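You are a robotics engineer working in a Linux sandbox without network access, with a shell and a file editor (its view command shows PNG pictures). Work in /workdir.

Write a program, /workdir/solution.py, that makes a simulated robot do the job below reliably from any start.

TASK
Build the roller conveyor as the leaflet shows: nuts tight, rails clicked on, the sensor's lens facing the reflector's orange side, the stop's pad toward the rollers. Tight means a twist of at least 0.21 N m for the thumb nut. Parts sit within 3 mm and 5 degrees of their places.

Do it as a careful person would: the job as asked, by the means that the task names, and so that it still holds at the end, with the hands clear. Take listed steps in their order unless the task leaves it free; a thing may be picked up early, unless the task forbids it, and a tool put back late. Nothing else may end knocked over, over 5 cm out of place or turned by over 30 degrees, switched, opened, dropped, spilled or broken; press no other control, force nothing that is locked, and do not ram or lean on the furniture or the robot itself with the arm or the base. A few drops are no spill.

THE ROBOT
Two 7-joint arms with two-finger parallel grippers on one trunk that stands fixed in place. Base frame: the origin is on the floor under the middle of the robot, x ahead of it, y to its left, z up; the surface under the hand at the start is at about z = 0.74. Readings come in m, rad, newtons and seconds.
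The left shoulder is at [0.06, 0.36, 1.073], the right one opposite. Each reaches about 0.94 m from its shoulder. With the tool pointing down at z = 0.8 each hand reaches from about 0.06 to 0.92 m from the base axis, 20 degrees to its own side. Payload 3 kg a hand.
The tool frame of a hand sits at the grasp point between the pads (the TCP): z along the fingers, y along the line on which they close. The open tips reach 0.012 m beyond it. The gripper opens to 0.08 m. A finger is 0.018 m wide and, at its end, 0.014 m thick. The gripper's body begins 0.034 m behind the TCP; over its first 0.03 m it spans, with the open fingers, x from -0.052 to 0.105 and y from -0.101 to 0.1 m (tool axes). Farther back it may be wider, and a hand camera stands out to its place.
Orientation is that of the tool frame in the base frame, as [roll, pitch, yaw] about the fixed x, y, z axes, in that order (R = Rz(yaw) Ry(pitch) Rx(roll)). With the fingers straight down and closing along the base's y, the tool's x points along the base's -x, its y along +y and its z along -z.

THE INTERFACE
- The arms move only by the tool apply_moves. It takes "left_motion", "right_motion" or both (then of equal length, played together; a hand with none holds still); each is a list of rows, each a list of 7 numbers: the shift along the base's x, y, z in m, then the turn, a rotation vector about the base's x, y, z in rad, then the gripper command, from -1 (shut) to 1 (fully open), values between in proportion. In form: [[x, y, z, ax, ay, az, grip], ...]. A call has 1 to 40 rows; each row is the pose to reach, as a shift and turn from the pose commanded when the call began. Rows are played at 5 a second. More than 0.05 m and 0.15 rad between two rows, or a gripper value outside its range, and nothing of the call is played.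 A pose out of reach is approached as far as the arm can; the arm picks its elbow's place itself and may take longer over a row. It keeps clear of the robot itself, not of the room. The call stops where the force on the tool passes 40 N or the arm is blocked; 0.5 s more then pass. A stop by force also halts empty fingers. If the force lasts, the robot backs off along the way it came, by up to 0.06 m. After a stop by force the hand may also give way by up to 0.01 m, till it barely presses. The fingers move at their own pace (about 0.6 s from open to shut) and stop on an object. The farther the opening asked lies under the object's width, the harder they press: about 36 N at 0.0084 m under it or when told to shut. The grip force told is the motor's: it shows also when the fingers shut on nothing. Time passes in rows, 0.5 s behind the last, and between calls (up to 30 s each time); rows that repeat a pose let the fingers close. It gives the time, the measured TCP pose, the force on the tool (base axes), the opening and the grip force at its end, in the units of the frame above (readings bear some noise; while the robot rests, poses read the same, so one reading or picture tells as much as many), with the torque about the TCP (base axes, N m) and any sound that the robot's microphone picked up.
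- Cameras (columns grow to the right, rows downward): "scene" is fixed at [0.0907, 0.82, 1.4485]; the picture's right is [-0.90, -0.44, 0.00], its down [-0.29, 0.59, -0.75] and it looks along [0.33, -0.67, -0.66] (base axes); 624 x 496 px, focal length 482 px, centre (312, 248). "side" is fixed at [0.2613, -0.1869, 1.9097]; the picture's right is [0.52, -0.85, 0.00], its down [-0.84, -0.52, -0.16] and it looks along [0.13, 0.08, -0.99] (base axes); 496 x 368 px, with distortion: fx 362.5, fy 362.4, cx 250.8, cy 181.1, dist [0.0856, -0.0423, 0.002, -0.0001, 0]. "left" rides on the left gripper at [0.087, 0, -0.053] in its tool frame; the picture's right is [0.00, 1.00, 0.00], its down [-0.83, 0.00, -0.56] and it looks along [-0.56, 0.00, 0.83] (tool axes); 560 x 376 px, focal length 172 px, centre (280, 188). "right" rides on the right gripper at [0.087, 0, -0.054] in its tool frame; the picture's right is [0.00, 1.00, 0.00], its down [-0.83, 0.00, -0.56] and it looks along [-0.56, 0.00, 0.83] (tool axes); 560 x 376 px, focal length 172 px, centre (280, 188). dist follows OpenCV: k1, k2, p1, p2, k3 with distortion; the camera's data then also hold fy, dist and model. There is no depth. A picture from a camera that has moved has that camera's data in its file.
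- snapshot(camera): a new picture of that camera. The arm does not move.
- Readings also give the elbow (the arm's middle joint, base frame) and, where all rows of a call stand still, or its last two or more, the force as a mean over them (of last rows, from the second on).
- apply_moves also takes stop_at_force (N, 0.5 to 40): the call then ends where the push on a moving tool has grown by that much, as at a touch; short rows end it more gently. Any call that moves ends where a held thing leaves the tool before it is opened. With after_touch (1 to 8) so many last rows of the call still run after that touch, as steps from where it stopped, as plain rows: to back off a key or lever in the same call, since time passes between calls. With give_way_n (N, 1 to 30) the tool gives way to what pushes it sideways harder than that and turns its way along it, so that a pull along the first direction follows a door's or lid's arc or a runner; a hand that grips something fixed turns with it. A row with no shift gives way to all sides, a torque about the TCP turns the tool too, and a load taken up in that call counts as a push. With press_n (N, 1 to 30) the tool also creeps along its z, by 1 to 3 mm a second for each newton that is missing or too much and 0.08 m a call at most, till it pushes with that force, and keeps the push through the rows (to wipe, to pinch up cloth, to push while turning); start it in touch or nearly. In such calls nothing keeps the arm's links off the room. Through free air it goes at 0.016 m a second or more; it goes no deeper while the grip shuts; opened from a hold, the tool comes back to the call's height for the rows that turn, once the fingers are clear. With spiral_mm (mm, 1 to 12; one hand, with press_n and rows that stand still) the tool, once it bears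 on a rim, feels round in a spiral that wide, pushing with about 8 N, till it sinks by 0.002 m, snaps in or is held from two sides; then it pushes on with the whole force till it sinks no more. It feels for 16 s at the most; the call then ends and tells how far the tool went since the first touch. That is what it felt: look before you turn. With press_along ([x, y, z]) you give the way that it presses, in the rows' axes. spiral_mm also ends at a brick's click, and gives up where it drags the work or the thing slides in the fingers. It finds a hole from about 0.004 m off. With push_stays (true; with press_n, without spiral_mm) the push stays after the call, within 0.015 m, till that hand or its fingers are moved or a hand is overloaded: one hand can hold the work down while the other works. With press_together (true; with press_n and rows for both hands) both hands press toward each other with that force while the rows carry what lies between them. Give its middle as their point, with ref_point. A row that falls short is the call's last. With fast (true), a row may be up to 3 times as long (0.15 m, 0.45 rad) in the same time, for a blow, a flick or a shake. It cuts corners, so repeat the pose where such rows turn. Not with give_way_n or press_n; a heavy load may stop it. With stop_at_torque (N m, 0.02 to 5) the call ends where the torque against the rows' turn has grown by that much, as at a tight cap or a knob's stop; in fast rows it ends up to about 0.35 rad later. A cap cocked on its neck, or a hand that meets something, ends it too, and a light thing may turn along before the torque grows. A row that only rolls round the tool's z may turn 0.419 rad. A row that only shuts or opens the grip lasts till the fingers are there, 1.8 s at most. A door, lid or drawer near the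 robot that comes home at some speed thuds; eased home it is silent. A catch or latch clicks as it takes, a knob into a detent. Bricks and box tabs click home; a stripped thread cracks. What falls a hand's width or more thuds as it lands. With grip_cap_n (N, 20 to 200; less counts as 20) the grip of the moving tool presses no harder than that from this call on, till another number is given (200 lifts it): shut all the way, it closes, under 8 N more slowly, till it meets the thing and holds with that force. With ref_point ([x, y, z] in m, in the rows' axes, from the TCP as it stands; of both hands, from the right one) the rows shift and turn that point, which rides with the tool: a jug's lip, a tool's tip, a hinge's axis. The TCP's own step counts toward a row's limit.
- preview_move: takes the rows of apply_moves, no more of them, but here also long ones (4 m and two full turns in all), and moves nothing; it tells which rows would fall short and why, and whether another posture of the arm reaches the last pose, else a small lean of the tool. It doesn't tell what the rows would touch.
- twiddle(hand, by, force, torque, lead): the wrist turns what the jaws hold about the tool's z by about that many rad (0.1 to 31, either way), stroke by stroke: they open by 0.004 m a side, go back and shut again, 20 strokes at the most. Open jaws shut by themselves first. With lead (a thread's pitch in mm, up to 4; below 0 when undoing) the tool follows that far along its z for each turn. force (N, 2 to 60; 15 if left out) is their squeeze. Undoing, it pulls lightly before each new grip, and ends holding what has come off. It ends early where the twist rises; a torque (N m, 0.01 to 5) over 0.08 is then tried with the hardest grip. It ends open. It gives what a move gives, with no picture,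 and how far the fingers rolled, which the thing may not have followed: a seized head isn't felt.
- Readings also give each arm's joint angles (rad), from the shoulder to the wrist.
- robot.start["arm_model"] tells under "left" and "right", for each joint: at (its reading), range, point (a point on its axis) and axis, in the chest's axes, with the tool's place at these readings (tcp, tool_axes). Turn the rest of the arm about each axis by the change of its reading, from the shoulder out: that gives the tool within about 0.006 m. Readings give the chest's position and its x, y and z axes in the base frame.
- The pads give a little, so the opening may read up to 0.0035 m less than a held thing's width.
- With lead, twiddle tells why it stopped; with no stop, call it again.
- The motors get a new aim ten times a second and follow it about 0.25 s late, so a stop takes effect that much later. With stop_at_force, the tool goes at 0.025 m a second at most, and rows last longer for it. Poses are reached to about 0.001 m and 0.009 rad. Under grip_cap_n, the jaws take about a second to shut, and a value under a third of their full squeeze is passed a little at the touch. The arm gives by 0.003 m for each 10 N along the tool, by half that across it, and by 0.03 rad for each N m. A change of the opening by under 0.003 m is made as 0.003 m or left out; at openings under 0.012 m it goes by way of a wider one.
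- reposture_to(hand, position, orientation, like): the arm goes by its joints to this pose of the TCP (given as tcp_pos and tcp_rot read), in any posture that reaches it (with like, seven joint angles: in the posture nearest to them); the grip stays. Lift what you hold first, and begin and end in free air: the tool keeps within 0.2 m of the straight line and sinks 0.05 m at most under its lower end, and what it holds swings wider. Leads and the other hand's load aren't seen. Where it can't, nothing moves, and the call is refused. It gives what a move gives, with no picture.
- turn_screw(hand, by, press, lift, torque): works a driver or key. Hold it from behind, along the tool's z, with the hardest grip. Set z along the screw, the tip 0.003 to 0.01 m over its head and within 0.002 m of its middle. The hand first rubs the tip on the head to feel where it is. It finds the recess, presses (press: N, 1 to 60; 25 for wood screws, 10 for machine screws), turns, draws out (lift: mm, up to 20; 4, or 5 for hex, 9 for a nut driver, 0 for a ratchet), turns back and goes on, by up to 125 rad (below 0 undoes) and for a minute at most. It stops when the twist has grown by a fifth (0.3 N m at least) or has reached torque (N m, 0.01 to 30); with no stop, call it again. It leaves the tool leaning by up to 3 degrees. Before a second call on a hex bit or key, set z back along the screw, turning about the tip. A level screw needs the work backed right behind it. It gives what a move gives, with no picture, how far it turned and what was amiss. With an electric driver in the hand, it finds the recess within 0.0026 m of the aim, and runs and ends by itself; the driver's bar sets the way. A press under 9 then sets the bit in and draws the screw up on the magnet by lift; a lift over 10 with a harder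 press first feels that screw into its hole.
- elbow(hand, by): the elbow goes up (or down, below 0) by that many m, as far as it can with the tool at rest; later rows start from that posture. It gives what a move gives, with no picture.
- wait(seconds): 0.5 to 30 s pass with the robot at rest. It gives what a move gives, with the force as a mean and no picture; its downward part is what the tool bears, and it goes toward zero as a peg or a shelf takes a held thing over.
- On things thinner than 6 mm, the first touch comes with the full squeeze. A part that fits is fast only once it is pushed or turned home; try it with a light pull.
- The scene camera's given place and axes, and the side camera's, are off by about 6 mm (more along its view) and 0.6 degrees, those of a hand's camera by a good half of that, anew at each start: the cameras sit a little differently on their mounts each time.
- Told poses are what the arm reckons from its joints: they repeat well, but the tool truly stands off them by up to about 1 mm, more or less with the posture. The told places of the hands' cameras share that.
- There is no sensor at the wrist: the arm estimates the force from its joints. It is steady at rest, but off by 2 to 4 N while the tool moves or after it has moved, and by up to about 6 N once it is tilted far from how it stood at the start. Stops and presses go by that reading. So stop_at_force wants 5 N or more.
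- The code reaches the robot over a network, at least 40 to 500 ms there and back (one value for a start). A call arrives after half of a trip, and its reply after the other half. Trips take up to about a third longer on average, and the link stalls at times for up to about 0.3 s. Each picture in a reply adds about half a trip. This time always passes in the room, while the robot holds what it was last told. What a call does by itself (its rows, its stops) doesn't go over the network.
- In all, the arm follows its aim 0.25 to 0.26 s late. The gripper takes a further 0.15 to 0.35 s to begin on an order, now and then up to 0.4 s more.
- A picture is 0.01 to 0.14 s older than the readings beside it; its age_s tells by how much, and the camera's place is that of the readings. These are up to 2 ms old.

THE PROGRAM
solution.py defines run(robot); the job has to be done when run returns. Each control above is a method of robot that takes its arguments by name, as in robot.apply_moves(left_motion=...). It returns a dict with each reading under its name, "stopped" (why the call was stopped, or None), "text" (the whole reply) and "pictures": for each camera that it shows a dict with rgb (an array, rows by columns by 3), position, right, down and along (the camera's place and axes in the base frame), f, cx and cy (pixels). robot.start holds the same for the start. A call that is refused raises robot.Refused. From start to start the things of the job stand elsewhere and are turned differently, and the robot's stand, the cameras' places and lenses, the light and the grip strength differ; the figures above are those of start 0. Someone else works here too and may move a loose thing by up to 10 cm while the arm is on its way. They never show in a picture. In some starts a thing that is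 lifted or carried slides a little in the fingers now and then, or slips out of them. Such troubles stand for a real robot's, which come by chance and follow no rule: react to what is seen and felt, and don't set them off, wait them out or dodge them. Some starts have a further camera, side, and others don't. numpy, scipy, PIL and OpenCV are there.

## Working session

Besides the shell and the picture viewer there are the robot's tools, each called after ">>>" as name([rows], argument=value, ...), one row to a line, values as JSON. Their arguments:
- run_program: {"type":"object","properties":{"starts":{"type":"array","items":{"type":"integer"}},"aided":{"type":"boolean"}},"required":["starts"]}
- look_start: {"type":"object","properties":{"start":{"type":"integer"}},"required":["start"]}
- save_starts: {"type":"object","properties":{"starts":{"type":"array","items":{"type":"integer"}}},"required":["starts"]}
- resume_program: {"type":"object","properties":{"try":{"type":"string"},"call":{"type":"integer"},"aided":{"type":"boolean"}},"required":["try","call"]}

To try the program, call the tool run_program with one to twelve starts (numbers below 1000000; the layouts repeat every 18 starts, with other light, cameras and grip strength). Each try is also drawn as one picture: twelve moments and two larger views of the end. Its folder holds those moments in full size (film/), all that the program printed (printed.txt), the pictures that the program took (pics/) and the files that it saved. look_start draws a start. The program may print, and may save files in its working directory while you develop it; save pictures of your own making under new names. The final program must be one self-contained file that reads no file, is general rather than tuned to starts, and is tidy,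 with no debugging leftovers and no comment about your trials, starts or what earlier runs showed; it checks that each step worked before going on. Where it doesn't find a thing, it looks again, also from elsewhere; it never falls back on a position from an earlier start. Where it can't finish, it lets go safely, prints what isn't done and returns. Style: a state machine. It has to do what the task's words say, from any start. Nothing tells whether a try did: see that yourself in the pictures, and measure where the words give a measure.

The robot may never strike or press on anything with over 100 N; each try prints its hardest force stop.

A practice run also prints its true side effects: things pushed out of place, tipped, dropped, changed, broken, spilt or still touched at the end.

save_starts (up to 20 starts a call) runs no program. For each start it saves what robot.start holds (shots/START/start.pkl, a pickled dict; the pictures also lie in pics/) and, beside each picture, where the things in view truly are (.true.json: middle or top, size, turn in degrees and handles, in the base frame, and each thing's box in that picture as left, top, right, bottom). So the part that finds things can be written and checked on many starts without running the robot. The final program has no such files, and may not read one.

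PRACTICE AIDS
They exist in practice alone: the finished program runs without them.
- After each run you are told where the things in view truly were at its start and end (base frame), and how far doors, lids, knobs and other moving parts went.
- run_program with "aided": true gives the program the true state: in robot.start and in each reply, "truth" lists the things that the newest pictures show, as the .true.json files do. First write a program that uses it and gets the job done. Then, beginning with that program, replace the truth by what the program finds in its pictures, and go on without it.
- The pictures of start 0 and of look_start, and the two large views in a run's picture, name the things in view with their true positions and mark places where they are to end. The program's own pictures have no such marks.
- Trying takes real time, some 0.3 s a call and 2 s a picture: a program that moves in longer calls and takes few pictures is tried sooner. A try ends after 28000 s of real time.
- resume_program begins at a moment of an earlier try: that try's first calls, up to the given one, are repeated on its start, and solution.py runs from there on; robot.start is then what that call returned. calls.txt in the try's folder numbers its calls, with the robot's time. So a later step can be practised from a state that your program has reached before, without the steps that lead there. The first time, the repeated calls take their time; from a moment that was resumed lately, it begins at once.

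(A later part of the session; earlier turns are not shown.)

>>> run_program(starts=[119,120,121,122,123,124], aided=false)

```text
start 119: the program ran to its end; ended at 1125 s after 475 calls; force stops 0; side effects: none; picture: runs/038_start119/film.png
truly, at the start (base frame, m): side frame middle [0.674, 0.234, 0.766], turned -178.0 degrees; side frame middle [0.649, 0.381, 0.766], turned -174.0 degrees; steel roller middle [0.501, -0.328, 0.756], turned 65.0 degrees; steel roller middle [0.6, -0.318, 0.76], turned 0.0 degrees; steel roller middle [0.634, -0.253, 0.75], turned 90.0 degrees; steel roller middle [0.726, -0.057, 0.763], turned 80.0 degrees; rubber roller middle [0.618, -0.163, 0.763], turned 125.0 degrees; steel roller middle [0.878, -0.217, 0.75], turned -154.0 degrees; rubber roller middle [0.733, -0.12, 0.763], turned 95.0 degrees; steel roller middle [0.807, -0.332, 0.756], turned 65.0 degrees; light sensor middle [0.546, 0.118, 0.782], turned -125.0 degrees; reflector middle [0.468, -0.13, 0.782], turned -172.0 degrees; end stop middle [0.522, -0.201, 0.775], turned 22.0 degrees; thumb nut middle [0.487, 0.113, 0.749], turned -132.0 degrees; guide rail middle [0.74, -0.413, 0.749], turned 177.0 degrees; thumb nut middle [0.489, 0.032, 0.749], turned -141.0 degrees
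truly, at the end (base frame, m): side frame middle [0.628, -0.03, 0.779], turned -90.0 degrees; side frame middle [0.773, -0.03, 0.779], turned 90.0 degrees; steel roller middle [0.701, 0.023, 0.788], turned 90.0 degrees; steel roller middle [0.701, 0.093, 0.788], turned 90.0 degrees; steel roller middle [0.7, -0.082, 0.788], turned 90.0 degrees; steel roller middle [0.699, 0.057, 0.788], turned 90.0 degrees; rubber roller middle [0.7, -0.048, 0.788], turned -90.0 degrees; steel roller middle [0.701, -0.152, 0.788], turned -90.0 degrees; rubber roller middle [0.7, -0.117, 0.788], turned 90.0 degrees; steel roller middle [0.701, -0.013, 0.788], turned 90.0 degrees; light sensor middle [0.643, 0.143, 0.795], turned -90.0 degrees; reflector middle [0.76, 0.142, 0.795], turned -90.0 degrees; end stop middle [0.7, -0.199, 0.788], turned -90.0 degrees; thumb nut middle [0.611, -0.03, 0.765], turned 165.0 degrees; guide rail middle [0.745, -0.03, 0.807], turned -90.0 degrees; thumb nut middle [0.789, -0.03, 0.765], turned 171.0 degrees
approach: the frame is not where it was
The conveyor is built.

start 120: the program ran to its end; ended at 943 s after 445 calls; force stops 0; side effects: none; picture: runs/038_start120/film.png
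truly, at the start (base frame, m): side frame middle [0.569, 0.327, 0.766], turned 2.0 degrees; side frame middle [0.6, 0.418, 0.766], turned -178.0 degrees; steel roller middle [0.38, 0.004, 0.75], turned -172.0 degrees; steel roller middle [0.54, -0.017, 0.763], turned 167.0 degrees; steel roller middle [0.571, -0.405, 0.75], turned 121.0 degrees; steel roller middle [0.635, 0.013, 0.763], turned 113.0 degrees; rubber roller middle [0.412, -0.222, 0.758], turned -9.0 degrees; steel roller middle [0.519, -0.138, 0.75], turned 90.0 degrees; rubber roller middle [0.428, -0.407, 0.75], turned 4.0 degrees; steel roller middle [0.634, -0.081, 0.763], turned -103.0 degrees; light sensor middle [0.425, -0.083, 0.788], turned 28.0 degrees; reflector middle [0.473, 0.167, 0.782], turned -157.0 degrees; end stop middle [0.565, -0.231, 0.781], turned 139.0 degrees; thumb nut middle [0.551, 0.527, 0.749], turned -146.0 degrees; guide rail middle [0.538, -0.303, 0.749], turned -178.0 degrees; thumb nut middle [0.414, 0.188, 0.749], turned -140.0 degrees
truly, at the end (base frame, m): side frame middle [0.528, 0.07, 0.779], turned -90.0 degrees; side frame middle [0.672, 0.07, 0.779], turned 90.0 degrees; steel roller middle [0.6, 0.017, 0.788], turned 90.0 degrees; steel roller middle [0.6, 0.157, 0.788], turned -90.0 degrees; steel roller middle [0.6, 0.192, 0.788], turned 90.0 degrees; steel roller middle [0.6, 0.087, 0.788], turned 90.0 degrees; rubber roller middle [0.6, 0.052, 0.788], turned 90.0 degrees; steel roller middle [0.6, -0.052, 0.788], turned 90.0 degrees; rubber roller middle [0.6, -0.018, 0.788], turned 90.0 degrees; steel roller middle [0.6, 0.122, 0.788], turned -90.0 degrees; light sensor middle [0.542, 0.242, 0.795], turned -90.0 degrees; reflector middle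 [0.66, 0.242, 0.795], turned -90.0 degrees; end stop middle [0.6, -0.099, 0.788], turned -90.0 degrees; thumb nut middle [0.689, 0.07, 0.765], turned 180.0 degrees; guide rail middle [0.555, 0.069, 0.807], turned -90.0 degrees; thumb nut middle [0.511, 0.07, 0.765], turned 153.0 degrees
The conveyor is built.

start 121: the program ran to its end; ended at 999 s after 446 calls; force stops 0; side effects: none; picture: runs/038_start121/film.png
truly, at the start (base frame, m): side frame middle [0.555, 0.276, 0.766], turned -175.0 degrees; side frame middle [0.446, 0.475, 0.766], turned -166.0 degrees; steel roller middle [0.508, -0.279, 0.756], turned -122.0 degrees; steel roller middle [0.4, -0.268, 0.76], turned 0.0 degrees; steel roller middle [0.505, 0.002, 0.763], turned -175.0 degrees; steel roller middle [0.652, -0.024, 0.75], turned 42.0 degrees; rubber roller middle [0.309, -0.174, 0.75], turned 67.0 degrees; steel roller middle [0.478, -0.139, 0.763], turned 162.0 degrees; rubber roller middle [0.668, -0.128, 0.75], turned 142.0 degrees; steel roller middle [0.682, -0.322, 0.75], turned 159.0 degrees; light sensor middle [0.284, 0.331, 0.782], turned -149.0 degrees; reflector middle [0.27, -0.268, 0.782], turned -30.0 degrees; end stop middle [0.326, -0.029, 0.781], turned 91.0 degrees; thumb nut middle [0.327, 0.09, 0.749], turned -176.0 degrees; guide rail middle [0.534, -0.5, 0.749], turned -177.0 degrees; thumb nut middle [0.308, 0.145, 0.749], turned 22.0 degrees
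truly, at the end (base frame, m): side frame middle [0.428, 0.02, 0.779], turned -90.0 degrees; side frame middle [0.573, 0.02, 0.779], turned 90.0 degrees; steel roller middle [0.501, -0.033, 0.788], turned -90.0 degrees; steel roller middle [0.5, 0.072, 0.788], turned 90.0 degrees; steel roller middle [0.5, 0.108, 0.788], turned -90.0 degrees; steel roller middle [0.5, 0.142, 0.788], turned 92.0 degrees; rubber roller middle [0.5, -0.068, 0.788], turned 90.0 degrees; steel roller middle [0.5, 0.037, 0.788], turned 90.0 degrees; rubber roller middle [0.501, 0.002, 0.788], turned 90.0 degrees; steel roller middle [0.501, -0.103, 0.788], turned -90.0 degrees; light sensor middle [0.443, 0.192, 0.795], turned -90.0 degrees; reflector middle [0.56, 0.192, 0.795], turned -90.0 degrees; end stop middle [0.5, -0.149, 0.788], turned -90.0 degrees; thumb nut middle [0.589, 0.02, 0.765], turned -119.0 degrees; guide rail middle [0.545, 0.02, 0.807], turned -90.0 degrees; thumb nut middle [0.411, 0.02, 0.765], turned -6.0 degrees
The conveyor is built.

start 122: the program ran to its end; ended at 940 s after 442 calls; force stops 0; side effects: none; picture: runs/038_start122/film.png
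truly, at the start (base frame, m): side frame middle [0.73, 0.251, 0.766], turned -167.0 degrees; side frame middle [0.647, 0.406, 0.766], turned -7.0 degrees; steel roller middle [0.621, -0.134, 0.763], turned -109.0 degrees; steel roller middle [0.568, -0.24, 0.75], turned 91.0 degrees; steel roller middle [0.838, -0.082, 0.75], turned 170.0 degrees; steel roller middle [0.724, -0.193, 0.763], turned 87.0 degrees; rubber roller middle [0.517, -0.443, 0.75], turned 91.0 degrees; steel roller middle [0.646, -0.011, 0.763], turned 44.0 degrees; rubber roller middle [0.735, -0.593, 0.75], turned -126.0 degrees; steel roller middle [0.789, -0.388, 0.75], turned -20.0 degrees; light sensor middle [0.417, -0.32, 0.782], turned -105.0 degrees; reflector middle [0.438, -0.229, 0.782], turned -137.0 degrees; end stop middle [0.519, -0.13, 0.775], turned 58.0 degrees; thumb nut middle [0.459, 0.155, 0.749], turned 158.0 degrees; guide rail middle [0.829, -0.385, 0.749], turned -92.0 degrees; thumb nut middle [0.521, 0.112, 0.749], turned 36.0 degrees
truly, at the end (base frame, m): side frame middle [0.722, -0.03, 0.779], turned 90.0 degrees; side frame middle [0.578, -0.03, 0.779], turned -90.0 degrees; steel roller middle [0.65, 0.092, 0.788], turned -90.0 degrees; steel roller middle [0.651, -0.082, 0.788], turned 90.0 degrees; steel roller middle [0.651, -0.153, 0.788], turned 90.0 degrees; steel roller middle [0.65, 0.058, 0.788], turned 90.0 degrees; rubber roller middle [0.65, -0.117, 0.788], turned 90.0 degrees; steel roller middle [0.65, 0.022, 0.788], turned -91.0 degrees; rubber roller middle [0.649, -0.048, 0.788], turned -91.0 degrees; steel roller middle [0.649, -0.013, 0.788], turned 90.0 degrees; light sensor middle [0.593, 0.142, 0.795], turned -91.0 degrees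; reflector middle [0.71, 0.142, 0.795], turned -90.0 degrees; end stop middle [0.65, -0.199, 0.788], turned -90.0 degrees; thumb nut middle [0.561, -0.03, 0.765], turned 103.0 degrees; guide rail middle [0.606, -0.03, 0.807], turned -90.0 degrees; thumb nut middle [0.739, -0.03, 0.765], turned 1.0 degrees
The conveyor is built.

start 123: the program ran to its end; ended at 1177 s after 548 calls; force stops 0; side effects: none; picture: runs/038_start123/film.png
truly, at the start (base frame, m): side frame middle [0.673, 0.36, 0.766], turned 4.0 degrees; side frame middle [0.558, 0.502, 0.766], turned 157.0 degrees; steel roller middle [0.461, -0.083, 0.75], turned 85.0 degrees; steel roller middle [0.55, -0.168, 0.76], turned 0.0 degrees; steel roller middle [0.855, -0.193, 0.75], turned 179.0 degrees; steel roller middle [0.688, 0.075, 0.763], turned -115.0 degrees; rubber roller middle [0.763, -0.056, 0.763], turned 85.0 degrees; steel roller middle [0.59, -0.008, 0.763], turned -69.0 degrees; rubber roller middle [0.67, -0.168, 0.76], turned 0.0 degrees; steel roller middle [0.584, -0.406, 0.75], turned 112.0 degrees; light sensor middle [0.429, 0.358, 0.782], turned 147.0 degrees; reflector middle [0.782, 0.056, 0.782], turned 122.0 degrees; end stop middle [0.474, 0.016, 0.781], turned 132.0 degrees; thumb nut middle [0.52, 0.164, 0.749], turned 114.0 degrees; guide rail middle [0.579, -0.278, 0.749], turned 1.0 degrees; thumb nut middle [0.45, 0.184, 0.749], turned -146.0 degrees
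truly, at the end (base frame, m): side frame middle [0.578, 0.12, 0.779], turned -90.0 degrees; side frame middle [0.722, 0.12, 0.779], turned 90.0 degrees; steel roller middle [0.65, 0.067, 0.788], turned 92.0 degrees; steel roller middle [0.649, 0.208, 0.788], turned 90.0 degrees; steel roller middle [0.651, -0.003, 0.788], turned -90.0 degrees; steel roller middle [0.649, 0.243, 0.788], turned -90.0 degrees; rubber roller middle [0.651, 0.032, 0.788], turned 90.0 degrees; steel roller middle [0.649, 0.172, 0.788], turned -90.0 degrees; rubber roller middle [0.651, 0.103, 0.788], turned 90.0 degrees; steel roller middle [0.65, 0.138, 0.788], turned 90.0 degrees; light sensor middle [0.592, 0.292, 0.795], turned -90.0 degrees; reflector middle [0.71, 0.293, 0.795], turned -90.0 degrees; end stop middle [0.65, -0.048, 0.788], turned -90.0 degrees; thumb nut middle [0.561, 0.12, 0.765], turned 77.0 degrees; guide rail middle [0.605, 0.12, 0.807], turned 90.0 degrees; thumb nut middle [0.739, 0.12, 0.765], turned -116.0 degrees
carry: the left arm was stopped: stopped in row 6 (left hand): the held thing left the tool; the commanded pose is now the measured one
carry: the left arm was stopped: stopped in row 24 (left hand): the held thing left the tool; the commanded pose is now the measured one
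carry: the left arm was stopped: stopped in row 6 (left hand): the held thing left the tool; the commanded pose is now the measured one
The conveyor is built.

start 124: the program ran to its end; ended at 1017 s after 454 calls; force stops 1, the hardest at 40 N; side effects: none; picture: runs/038_start124/film.png
truly, at the start (base frame, m): side frame middle [0.51, 0.393, 0.766], turned -180.0 degrees; side frame middle [0.483, 0.535, 0.766], turned -4.0 degrees; steel roller middle [0.576, 0.023, 0.763], turned 109.0 degrees; steel roller middle [0.803, -0.133, 0.75], turned -13.0 degrees; steel roller middle [0.406, -0.151, 0.756], turned -66.0 degrees; steel roller middle [0.561, 0.166, 0.763], turned -90.0 degrees; rubber roller middle [0.433, 0.051, 0.762], turned 104.0 degrees; steel roller middle [0.577, -0.097, 0.75], turned -77.0 degrees; rubber roller middle [0.716, -0.046, 0.75], turned -175.0 degrees; steel roller middle [0.67, 0.109, 0.761], turned 94.0 degrees; light sensor middle [0.421, -0.043, 0.782], turned -145.0 degrees; reflector middle [0.547, 0.329, 0.782], turned -22.0 degrees; end stop middle [0.518, -0.172, 0.781], turned 24.0 degrees; thumb nut middle [0.421, 0.315, 0.749], turned -136.0 degrees; guide rail middle [0.474, -0.39, 0.749], turned 177.0 degrees; thumb nut middle [0.421, 0.219, 0.749], turned -160.0 degrees
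truly, at the end (base frame, m): side frame middle [0.622, 0.12, 0.779], turned 90.0 degrees; side frame middle [0.478, 0.12, 0.779], turned -90.0 degrees; steel roller middle [0.549, 0.173, 0.788], turned 90.0 degrees; steel roller middle [0.551, 0.138, 0.788], turned 94.0 degrees; steel roller middle [0.55, 0.067, 0.788], turned -90.0 degrees; steel roller middle [0.549, 0.208, 0.788], turned -90.0 degrees; rubber roller middle [0.551, 0.103, 0.788], turned -90.0 degrees; steel roller middle [0.55, -0.002, 0.788], turned -90.0 degrees; rubber roller middle [0.55, 0.032, 0.788], turned -90.0 degrees; steel roller middle [0.55, 0.242, 0.788], turned 90.0 degrees; light sensor middle [0.493, 0.292, 0.795], turned -90.0 degrees; reflector middle [0.61, 0.292, 0.795], turned -90.0 degrees; end stop middle [0.55, -0.049, 0.788], turned -90.0 degrees; thumb nut middle [0.639, 0.12, 0.765], turned -175.0 degrees; guide rail middle [0.595, 0.12, 0.807], turned -90.0 degrees; thumb nut middle [0.461, 0.12, 0.765], turned 177.0 degrees
The conveyor is built.
```

```bash
cd /workdir; cat dev/ends.py; python3 dev/ends.py 119 120 121 122 123 124; md5sum solution.py
```

```text
import sys, glob, cv2, numpy as np
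rows=[]
for run in sys.argv[1:]:
    d=glob.glob(f'/workdir/runs/*_start{run}')[-1]
    pics=sorted(glob.glob(d+'/pics/*.png'), key=lambda p:int(p.split('/')[-1].split('_')[0]))
    tiles=[]
    for p in (pics[-4], pics[-3]):
        im=cv2.imread(p)[0:290,80:480]
        im=cv2.resize(im,None,fx=1.9,fy=1.9,interpolation=cv2.INTER_CUBIC)
        cv2.putText(im,run+' '+p.split('/')[-1],(5,20),0,.6,(0,255,255),2)
        tiles.append(im)
    rows.append(np.hstack(tiles))
cv2.imwrite('/workdir/v/ends.png',np.vstack(rows))
0c581c43f5a16f64bf6fa21e8b20ae1d  solution.py
```

View /workdir/v/ends.png

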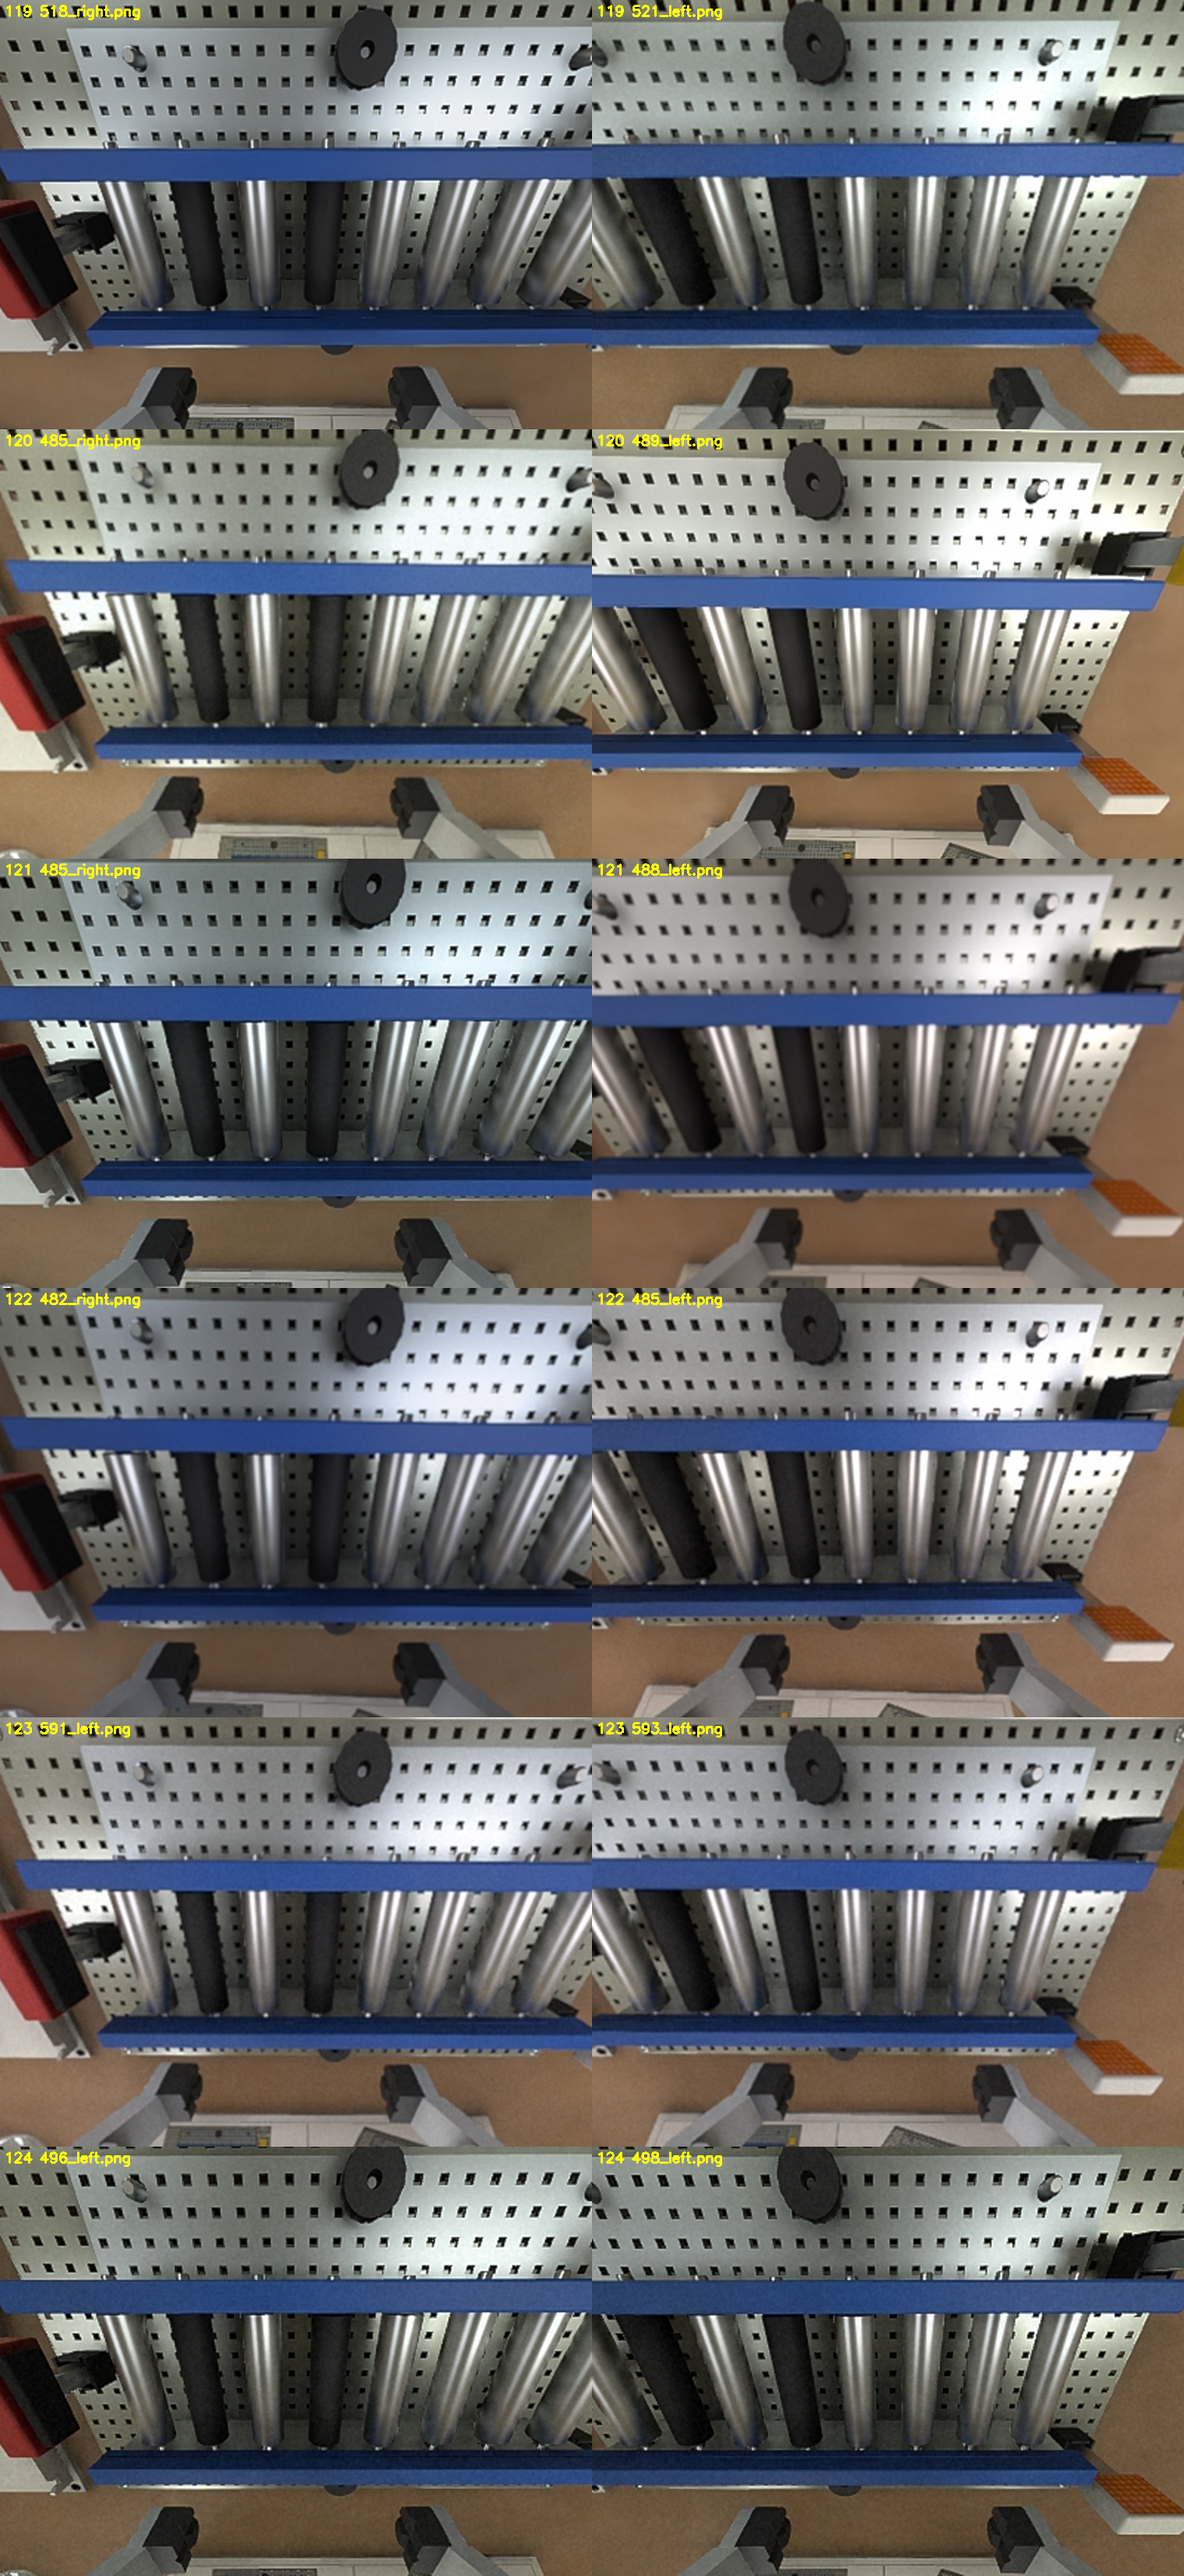

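>>> run_program(starts=[125,126,127,128,129,130], aided=false)

```text
start 125: the program ran to its end; ended at 1356 s after 619 calls; force stops 1, the hardest at 40 N; side effects: none; picture: runs/039_start125/film.png
truly, at the start (base frame, m): side frame middle [0.493, 0.317, 0.766], turned 6.0 degrees; side frame middle [0.488, 0.449, 0.766], turned -175.0 degrees; steel roller middle [0.266, -0.316, 0.75], turned 6.0 degrees; steel roller middle [0.4, -0.218, 0.76], turned 0.0 degrees; steel roller middle [0.693, -0.057, 0.75], turned -43.0 degrees; steel roller middle [0.537, -0.092, 0.763], turned 57.0 degrees; rubber roller middle [0.36, -0.218, 0.76], turned 0.0 degrees; steel roller middle [0.402, 0.002, 0.763], turned 164.0 degrees; rubber roller middle [0.523, -0.211, 0.756], turned -123.0 degrees; steel roller middle [0.494, 0.11, 0.763], turned 19.0 degrees; light sensor middle [0.299, 0.324, 0.782], turned 55.0 degrees; reflector middle [0.342, -0.103, 0.782], turned 42.0 degrees; end stop middle [0.265, -0.091, 0.775], turned -176.0 degrees; thumb nut middle [0.267, 0.036, 0.749], turned 137.0 degrees; guide rail middle [0.462, -0.325, 0.749], turned 1.0 degrees; thumb nut middle [0.371, 0.174, 0.749], turned -2.0 degrees
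truly, at the end (base frame, m): side frame middle [0.427, 0.07, 0.779], turned -90.0 degrees; side frame middle [0.572, 0.07, 0.779], turned 90.0 degrees; steel roller middle [0.5, -0.053, 0.788], turned -90.0 degrees; steel roller middle [0.501, 0.192, 0.788], turned 90.0 degrees; steel roller middle [0.5, 0.122, 0.788], turned -90.0 degrees; steel roller middle [0.501, 0.157, 0.788], turned 90.0 degrees; rubber roller middle [0.501, -0.018, 0.788], turned 90.0 degrees; steel roller middle [0.499, 0.087, 0.788], turned -90.0 degrees; rubber roller middle [0.499, 0.052, 0.788], turned -90.0 degrees; steel roller middle [0.499, 0.017, 0.788], turned 90.0 degrees; light sensor middle [0.442, 0.242, 0.795], turned -90.0 degrees; reflector middle [0.56, 0.242, 0.795], turned -90.0 degrees; end stop middle [0.5, -0.099, 0.788], turned -90.0 degrees; thumb nut middle [0.589, 0.07, 0.765], turned 148.0 degrees; guide rail middle [0.545, 0.07, 0.807], turned 90.0 degrees; thumb nut middle [0.411, 0.07, 0.765], turned -40.0 degrees
approach: there is no free way
approach: there is no free way
grasp: the fingers did not close on the steel roller
approach: the steel roller is not where it was
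The conveyor is built.

start 126: the program ran to its end; ended at 1067 s after 514 calls; force stops 0; side effects: none; picture: runs/039_start126/film.png
truly, at the start (base frame, m): side frame middle [0.475, 0.225, 0.766], turned 175.0 degrees; side frame middle [0.413, 0.431, 0.766], turned 132.0 degrees; steel roller middle [0.428, -0.189, 0.763], turned -6.0 degrees; steel roller middle [0.425, -0.323, 0.756], turned -77.0 degrees; steel roller middle [0.463, -0.002, 0.763], turned 73.0 degrees; steel roller middle [0.375, -0.498, 0.75], turned -97.0 degrees; rubber roller middle [0.307, -0.215, 0.75], turned 100.0 degrees; steel roller middle [0.522, -0.117, 0.763], turned 32.0 degrees; rubber roller middle [0.555, -0.246, 0.75], turned 96.0 degrees; steel roller middle [0.773, -0.24, 0.75], turned -150.0 degrees; light sensor middle [0.311, -0.063, 0.763], turned -66.0 degrees; reflector middle [0.64, -0.185, 0.782], turned 151.0 degrees; end stop middle [0.335, 0.005, 0.775], turned -92.0 degrees; thumb nut middle [0.294, 0.114, 0.749], turned -12.0 degrees; guide rail middle [0.497, -0.399, 0.749], turned 3.0 degrees; thumb nut middle [0.312, 0.051, 0.749], turned -107.0 degrees
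truly, at the end (base frame, m): side frame middle [0.428, -0.029, 0.779], turned -90.0 degrees; side frame middle [0.573, -0.03, 0.779], turned 90.0 degrees; steel roller middle [0.501, -0.012, 0.788], turned -91.0 degrees; steel roller middle [0.5, -0.152, 0.788], turned -90.0 degrees; steel roller middle [0.5, 0.023, 0.788], turned 90.0 degrees; steel roller middle [0.5, 0.093, 0.788], turned -91.0 degrees; rubber roller middle [0.5, -0.047, 0.788], turned 90.0 degrees; steel roller middle [0.5, 0.058, 0.788], turned 90.0 degrees; rubber roller middle [0.501, -0.117, 0.788], turned 90.0 degrees; steel roller middle [0.5, -0.082, 0.788], turned -90.0 degrees; light sensor middle [0.443, 0.142, 0.795], turned -89.0 degrees; reflector middle [0.56, 0.142, 0.795], turned -90.0 degrees; end stop middle [0.5, -0.199, 0.788], turned -90.0 degrees; thumb nut middle [0.589, -0.03, 0.765], turned 44.0 degrees; guide rail middle [0.456, -0.029, 0.807], turned 90.0 degrees; thumb nut middle [0.411, -0.03, 0.765], turned -93.0 degrees
grasp: the fingers met something at the stop
The conveyor is built.

start 127: the program ran to its end; ended at 1183 s after 522 calls; force stops 0; side effects: none; picture: runs/039_start127/film.png
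truly, at the start (base frame, m): side frame middle [0.64, 0.246, 0.766], turned -172.0 degrees; side frame middle [0.608, 0.379, 0.766], turned 4.0 degrees; steel roller middle [0.394, -0.309, 0.756], turned -63.0 degrees; steel roller middle [0.534, 0.007, 0.763], turned -17.0 degrees; steel roller middle [0.594, -0.547, 0.75], turned -162.0 degrees; steel roller middle [0.629, -0.041, 0.763], turned 121.0 degrees; rubber roller middle [0.542, -0.156, 0.763], turned 25.0 degrees; steel roller middle [0.77, -0.049, 0.75], turned -1.0 degrees; rubber roller middle [0.655, -0.179, 0.763], turned -150.0 degrees; steel roller middle [0.458, -0.19, 0.75], turned -25.0 degrees; light sensor middle [0.467, -0.1, 0.782], turned -135.0 degrees; reflector middle [0.723, -0.179, 0.782], turned -3.0 degrees; end stop middle [0.524, -0.32, 0.781], turned 161.0 degrees; thumb nut middle [0.406, 0.05, 0.749], turned -82.0 degrees; guide rail middle [0.656, -0.41, 0.749], turned -8.0 degrees; thumb nut middle [0.44, 0.149, 0.749], turned -97.0 degrees
truly, at the end (base frame, m): side frame middle [0.673, -0.031, 0.779], turned 90.0 degrees; side frame middle [0.528, -0.031, 0.779], turned -90.0 degrees; steel roller middle [0.599, 0.022, 0.788], turned -90.0 degrees; steel roller middle [0.601, -0.083, 0.788], turned -90.0 degrees; steel roller middle [0.599, 0.092, 0.788], turned -91.0 degrees; steel roller middle [0.599, 0.057, 0.788], turned 90.0 degrees; rubber roller middle [0.601, -0.048, 0.788], turned -90.0 degrees; steel roller middle [0.6, -0.013, 0.788], turned 90.0 degrees; rubber roller middle [0.6, -0.118, 0.788], turned 90.0 degrees; steel roller middle [0.6, -0.153, 0.788], turned 90.0 degrees; light sensor middle [0.542, 0.142, 0.795], turned -90.0 degrees; reflector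 middle [0.66, 0.142, 0.795], turned -90.0 degrees; end stop middle [0.6, -0.199, 0.788], turned -90.0 degrees; thumb nut middle [0.511, -0.03, 0.765], turned -87.0 degrees; guide rail middle [0.645, -0.031, 0.807], turned 90.0 degrees; thumb nut middle [0.689, -0.03, 0.765], turned -110.0 degrees
approach: the nut is not where it was
The conveyor is built.

start 128: the program ran to its end; ended at 906 s after 424 calls; force stops 0; side effects: none; picture: runs/039_start128/film.png
truly, at the start (base frame, m): side frame middle [0.588, 0.277, 0.766], turned 172.0 degrees; side frame middle [0.582, 0.418, 0.766], turned -17.0 degrees; steel roller middle [0.452, -0.263, 0.756], turned 60.0 degrees; steel roller middle [0.412, 0.068, 0.75], turned 91.0 degrees; steel roller middle [0.619, -0.497, 0.75], turned -171.0 degrees; steel roller middle [0.54, -0.065, 0.763], turned -169.0 degrees; rubber roller middle [0.507, -0.163, 0.763], turned -106.0 degrees; steel roller middle [0.792, -0.249, 0.75], turned 36.0 degrees; rubber roller middle [0.778, -0.154, 0.75], turned -32.0 degrees; steel roller middle [0.633, 0.042, 0.763], turned -148.0 degrees; light sensor middle [0.427, -0.088, 0.788], turned 140.0 degrees; reflector middle [0.371, -0.098, 0.782], turned 100.0 degrees; end stop middle [0.377, -0.172, 0.775], turned 134.0 degrees; thumb nut middle [0.371, 0.295, 0.749], turned -32.0 degrees; guide rail middle [0.569, -0.372, 0.749], turned 0.0 degrees; thumb nut middle [0.424, 0.094, 0.749], turned 49.0 degrees
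truly, at the end (base frame, m): side frame middle [0.673, 0.02, 0.779], turned 90.0 degrees; side frame middle [0.528, 0.02, 0.779], turned -90.0 degrees; steel roller middle [0.6, 0.142, 0.788], turned 90.0 degrees; steel roller middle [0.6, 0.038, 0.788], turned 90.0 degrees; steel roller middle [0.6, 0.108, 0.788], turned -90.0 degrees; steel roller middle [0.599, -0.033, 0.788], turned 90.0 degrees; rubber roller middle [0.6, -0.067, 0.788], turned -90.0 degrees; steel roller middle [0.599, 0.073, 0.788], turned 90.0 degrees; rubber roller middle [0.599, 0.003, 0.788], turned -90.0 degrees; steel roller middle [0.601, -0.102, 0.788], turned 90.0 degrees; light sensor middle [0.543, 0.192, 0.795], turned -90.0 degrees; reflector middle [0.66, 0.192, 0.795], turned -90.0 degrees; end stop middle [0.6, -0.149, 0.788], turned -90.0 degrees; thumb nut middle [0.511, 0.02, 0.765], turned -99.0 degrees; guide rail middle [0.645, 0.02, 0.807], turned 90.0 degrees; thumb nut middle [0.689, 0.02, 0.765], turned 113.0 degrees
The conveyor is built.

start 129: the program ran to its end; ended at 930 s after 433 calls; force stops 0; side effects: none; picture: runs/039_start129/film.png
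truly, at the start (base frame, m): side frame middle [0.702, 0.332, 0.766], turned -176.0 degrees; side frame middle [0.702, 0.483, 0.766], turned -154.0 degrees; steel roller middle [0.563, -0.122, 0.758], turned 92.0 degrees; steel roller middle [0.746, 0.026, 0.763], turned -149.0 degrees; steel roller middle [0.675, -0.218, 0.756], turned 133.0 degrees; steel roller middle [0.493, -0.343, 0.75], turned -172.0 degrees; rubber roller middle [0.622, -0.072, 0.763], turned -6.0 degrees; steel roller middle [0.73, 0.115, 0.763], turned 92.0 degrees; rubber roller middle [0.528, -0.464, 0.75], turned -164.0 degrees; steel roller middle [0.858, -0.088, 0.752], turned -110.0 degrees; light sensor middle [0.493, 0.124, 0.782], turned 109.0 degrees; reflector middle [0.48, 0.001, 0.782], turned -71.0 degrees; end stop middle [0.566, 0.224, 0.775], turned 38.0 degrees; thumb nut middle [0.554, 0.126, 0.749], turned -179.0 degrees; guide rail middle [0.66, -0.315, 0.749], turned 0.0 degrees; thumb nut middle [0.492, 0.178, 0.749], turned 30.0 degrees
truly, at the end (base frame, m): side frame middle [0.773, 0.071, 0.779], turned 90.0 degrees; side frame middle [0.628, 0.07, 0.779], turned -90.0 degrees; steel roller middle [0.7, 0.158, 0.788], turned 90.0 degrees; steel roller middle [0.701, 0.123, 0.788], turned 91.0 degrees; steel roller middle [0.699, 0.088, 0.788], turned 90.0 degrees; steel roller middle [0.699, 0.018, 0.788], turned -90.0 degrees; rubber roller middle [0.699, -0.017, 0.788], turned -90.0 degrees; steel roller middle [0.7, 0.193, 0.788], turned 90.0 degrees; rubber roller middle [0.7, 0.052, 0.788], turned -90.0 degrees; steel roller middle [0.701, -0.052, 0.788], turned -89.0 degrees; light sensor middle [0.643, 0.242, 0.795], turned -90.0 degrees; reflector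 middle [0.76, 0.242, 0.795], turned -90.0 degrees; end stop middle [0.7, -0.099, 0.788], turned -90.0 degrees; thumb nut middle [0.789, 0.07, 0.765], turned 117.0 degrees; guide rail middle [0.656, 0.07, 0.807], turned 90.0 degrees; thumb nut middle [0.611, 0.07, 0.765], turned 145.0 degrees
The conveyor is built.

start 130: the program ran to its end; ended at 1094 s after 449 calls; force stops 0; side effects: none; picture: runs/039_start130/film.png
truly, at the start (base frame, m): side frame middle [0.61, 0.243, 0.766], turned -180.0 degrees; side frame middle [0.627, 0.37, 0.766], turned 161.0 degrees; steel roller middle [0.425, -0.196, 0.75], turned -179.0 degrees; steel roller middle [0.719, -0.19, 0.763], turned -115.0 degrees; steel roller middle [0.666, -0.071, 0.763], turned -175.0 degrees; steel roller middle [0.566, -0.441, 0.75], turned -91.0 degrees; rubber roller middle [0.51, -0.318, 0.76], turned 0.0 degrees; steel roller middle [0.698, -0.487, 0.75], turned -85.0 degrees; rubber roller middle [0.669, 0.054, 0.763], turned 113.0 degrees; steel roller middle [0.748, -0.093, 0.763], turned 51.0 degrees; light sensor middle [0.689, 0.181, 0.782], turned 171.0 degrees; reflector middle [0.527, 0.15, 0.782], turned -81.0 degrees; end stop middle [0.487, -0.13, 0.781], turned -117.0 degrees; thumb nut middle [0.512, 0.085, 0.749], turned 109.0 degrees; guide rail middle [0.604, -0.423, 0.749], turned -1.0 degrees; thumb nut middle [0.504, -0.232, 0.749], turned 164.0 degrees
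truly, at the end (base frame, m): side frame middle [0.578, -0.03, 0.779], turned -90.0 degrees; side frame middle [0.722, -0.031, 0.779], turned 90.0 degrees; steel roller middle [0.651, 0.023, 0.788], turned -91.0 degrees; steel roller middle [0.651, 0.057, 0.788], turned -90.0 degrees; steel roller middle [0.65, 0.093, 0.788], turned -91.0 degrees; steel roller middle [0.65, -0.153, 0.788], turned -90.0 degrees; rubber roller middle [0.651, -0.047, 0.788], turned 90.0 degrees; steel roller middle [0.65, -0.083, 0.788], turned -90.0 degrees; rubber roller middle [0.65, -0.117, 0.788], turned 90.0 degrees; steel roller middle [0.649, -0.013, 0.788], turned 90.0 degrees; light sensor middle [0.593, 0.142, 0.795], turned -90.0 degrees; reflector middle [0.71, 0.142, 0.795], turned -90.0 degrees; end stop middle [0.65, -0.199, 0.788], turned -90.0 degrees; thumb nut middle [0.561, -0.03, 0.765], turned 87.0 degrees; guide rail middle [0.695, -0.031, 0.807], turned 90.0 degrees; thumb nut middle [0.739, -0.03, 0.765], turned 81.0 degrees
The conveyor is built.
```

```bash
cd /workdir; md5sum solution.py; python3 dev/ends.py 125 126 127 128 129 130; python3 -c "
import cv2;im=cv2.imread('v/ends.png');h=len(im)//2;import numpy as np;cv2.imwrite('v/ends.png',cv2.resize(np.hstack([im[:h],im[h:]]),None,fx=.55,fy=.55,interpolation=cv2.INTER_AREA))"; ls runs/039_start125; head -3 runs/039_start125/calls.txt | cut -c1-300; grep -i twiddle runs/039_start125/calls.txt | cut -c1-300 | head -5
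```

```text
0c581c43f5a16f64bf6fa21e8b20ae1d  solution.py
calls.txt
film
film.png
pics
printed.txt
solution.py
1 0.1 s snapshot
2 0.3 s snapshot
3 3.7 s apply_moves
157 362.1 s twiddle
159 376.7 s twiddle
187 498.9 s twiddle
189 514.2 s twiddle
```

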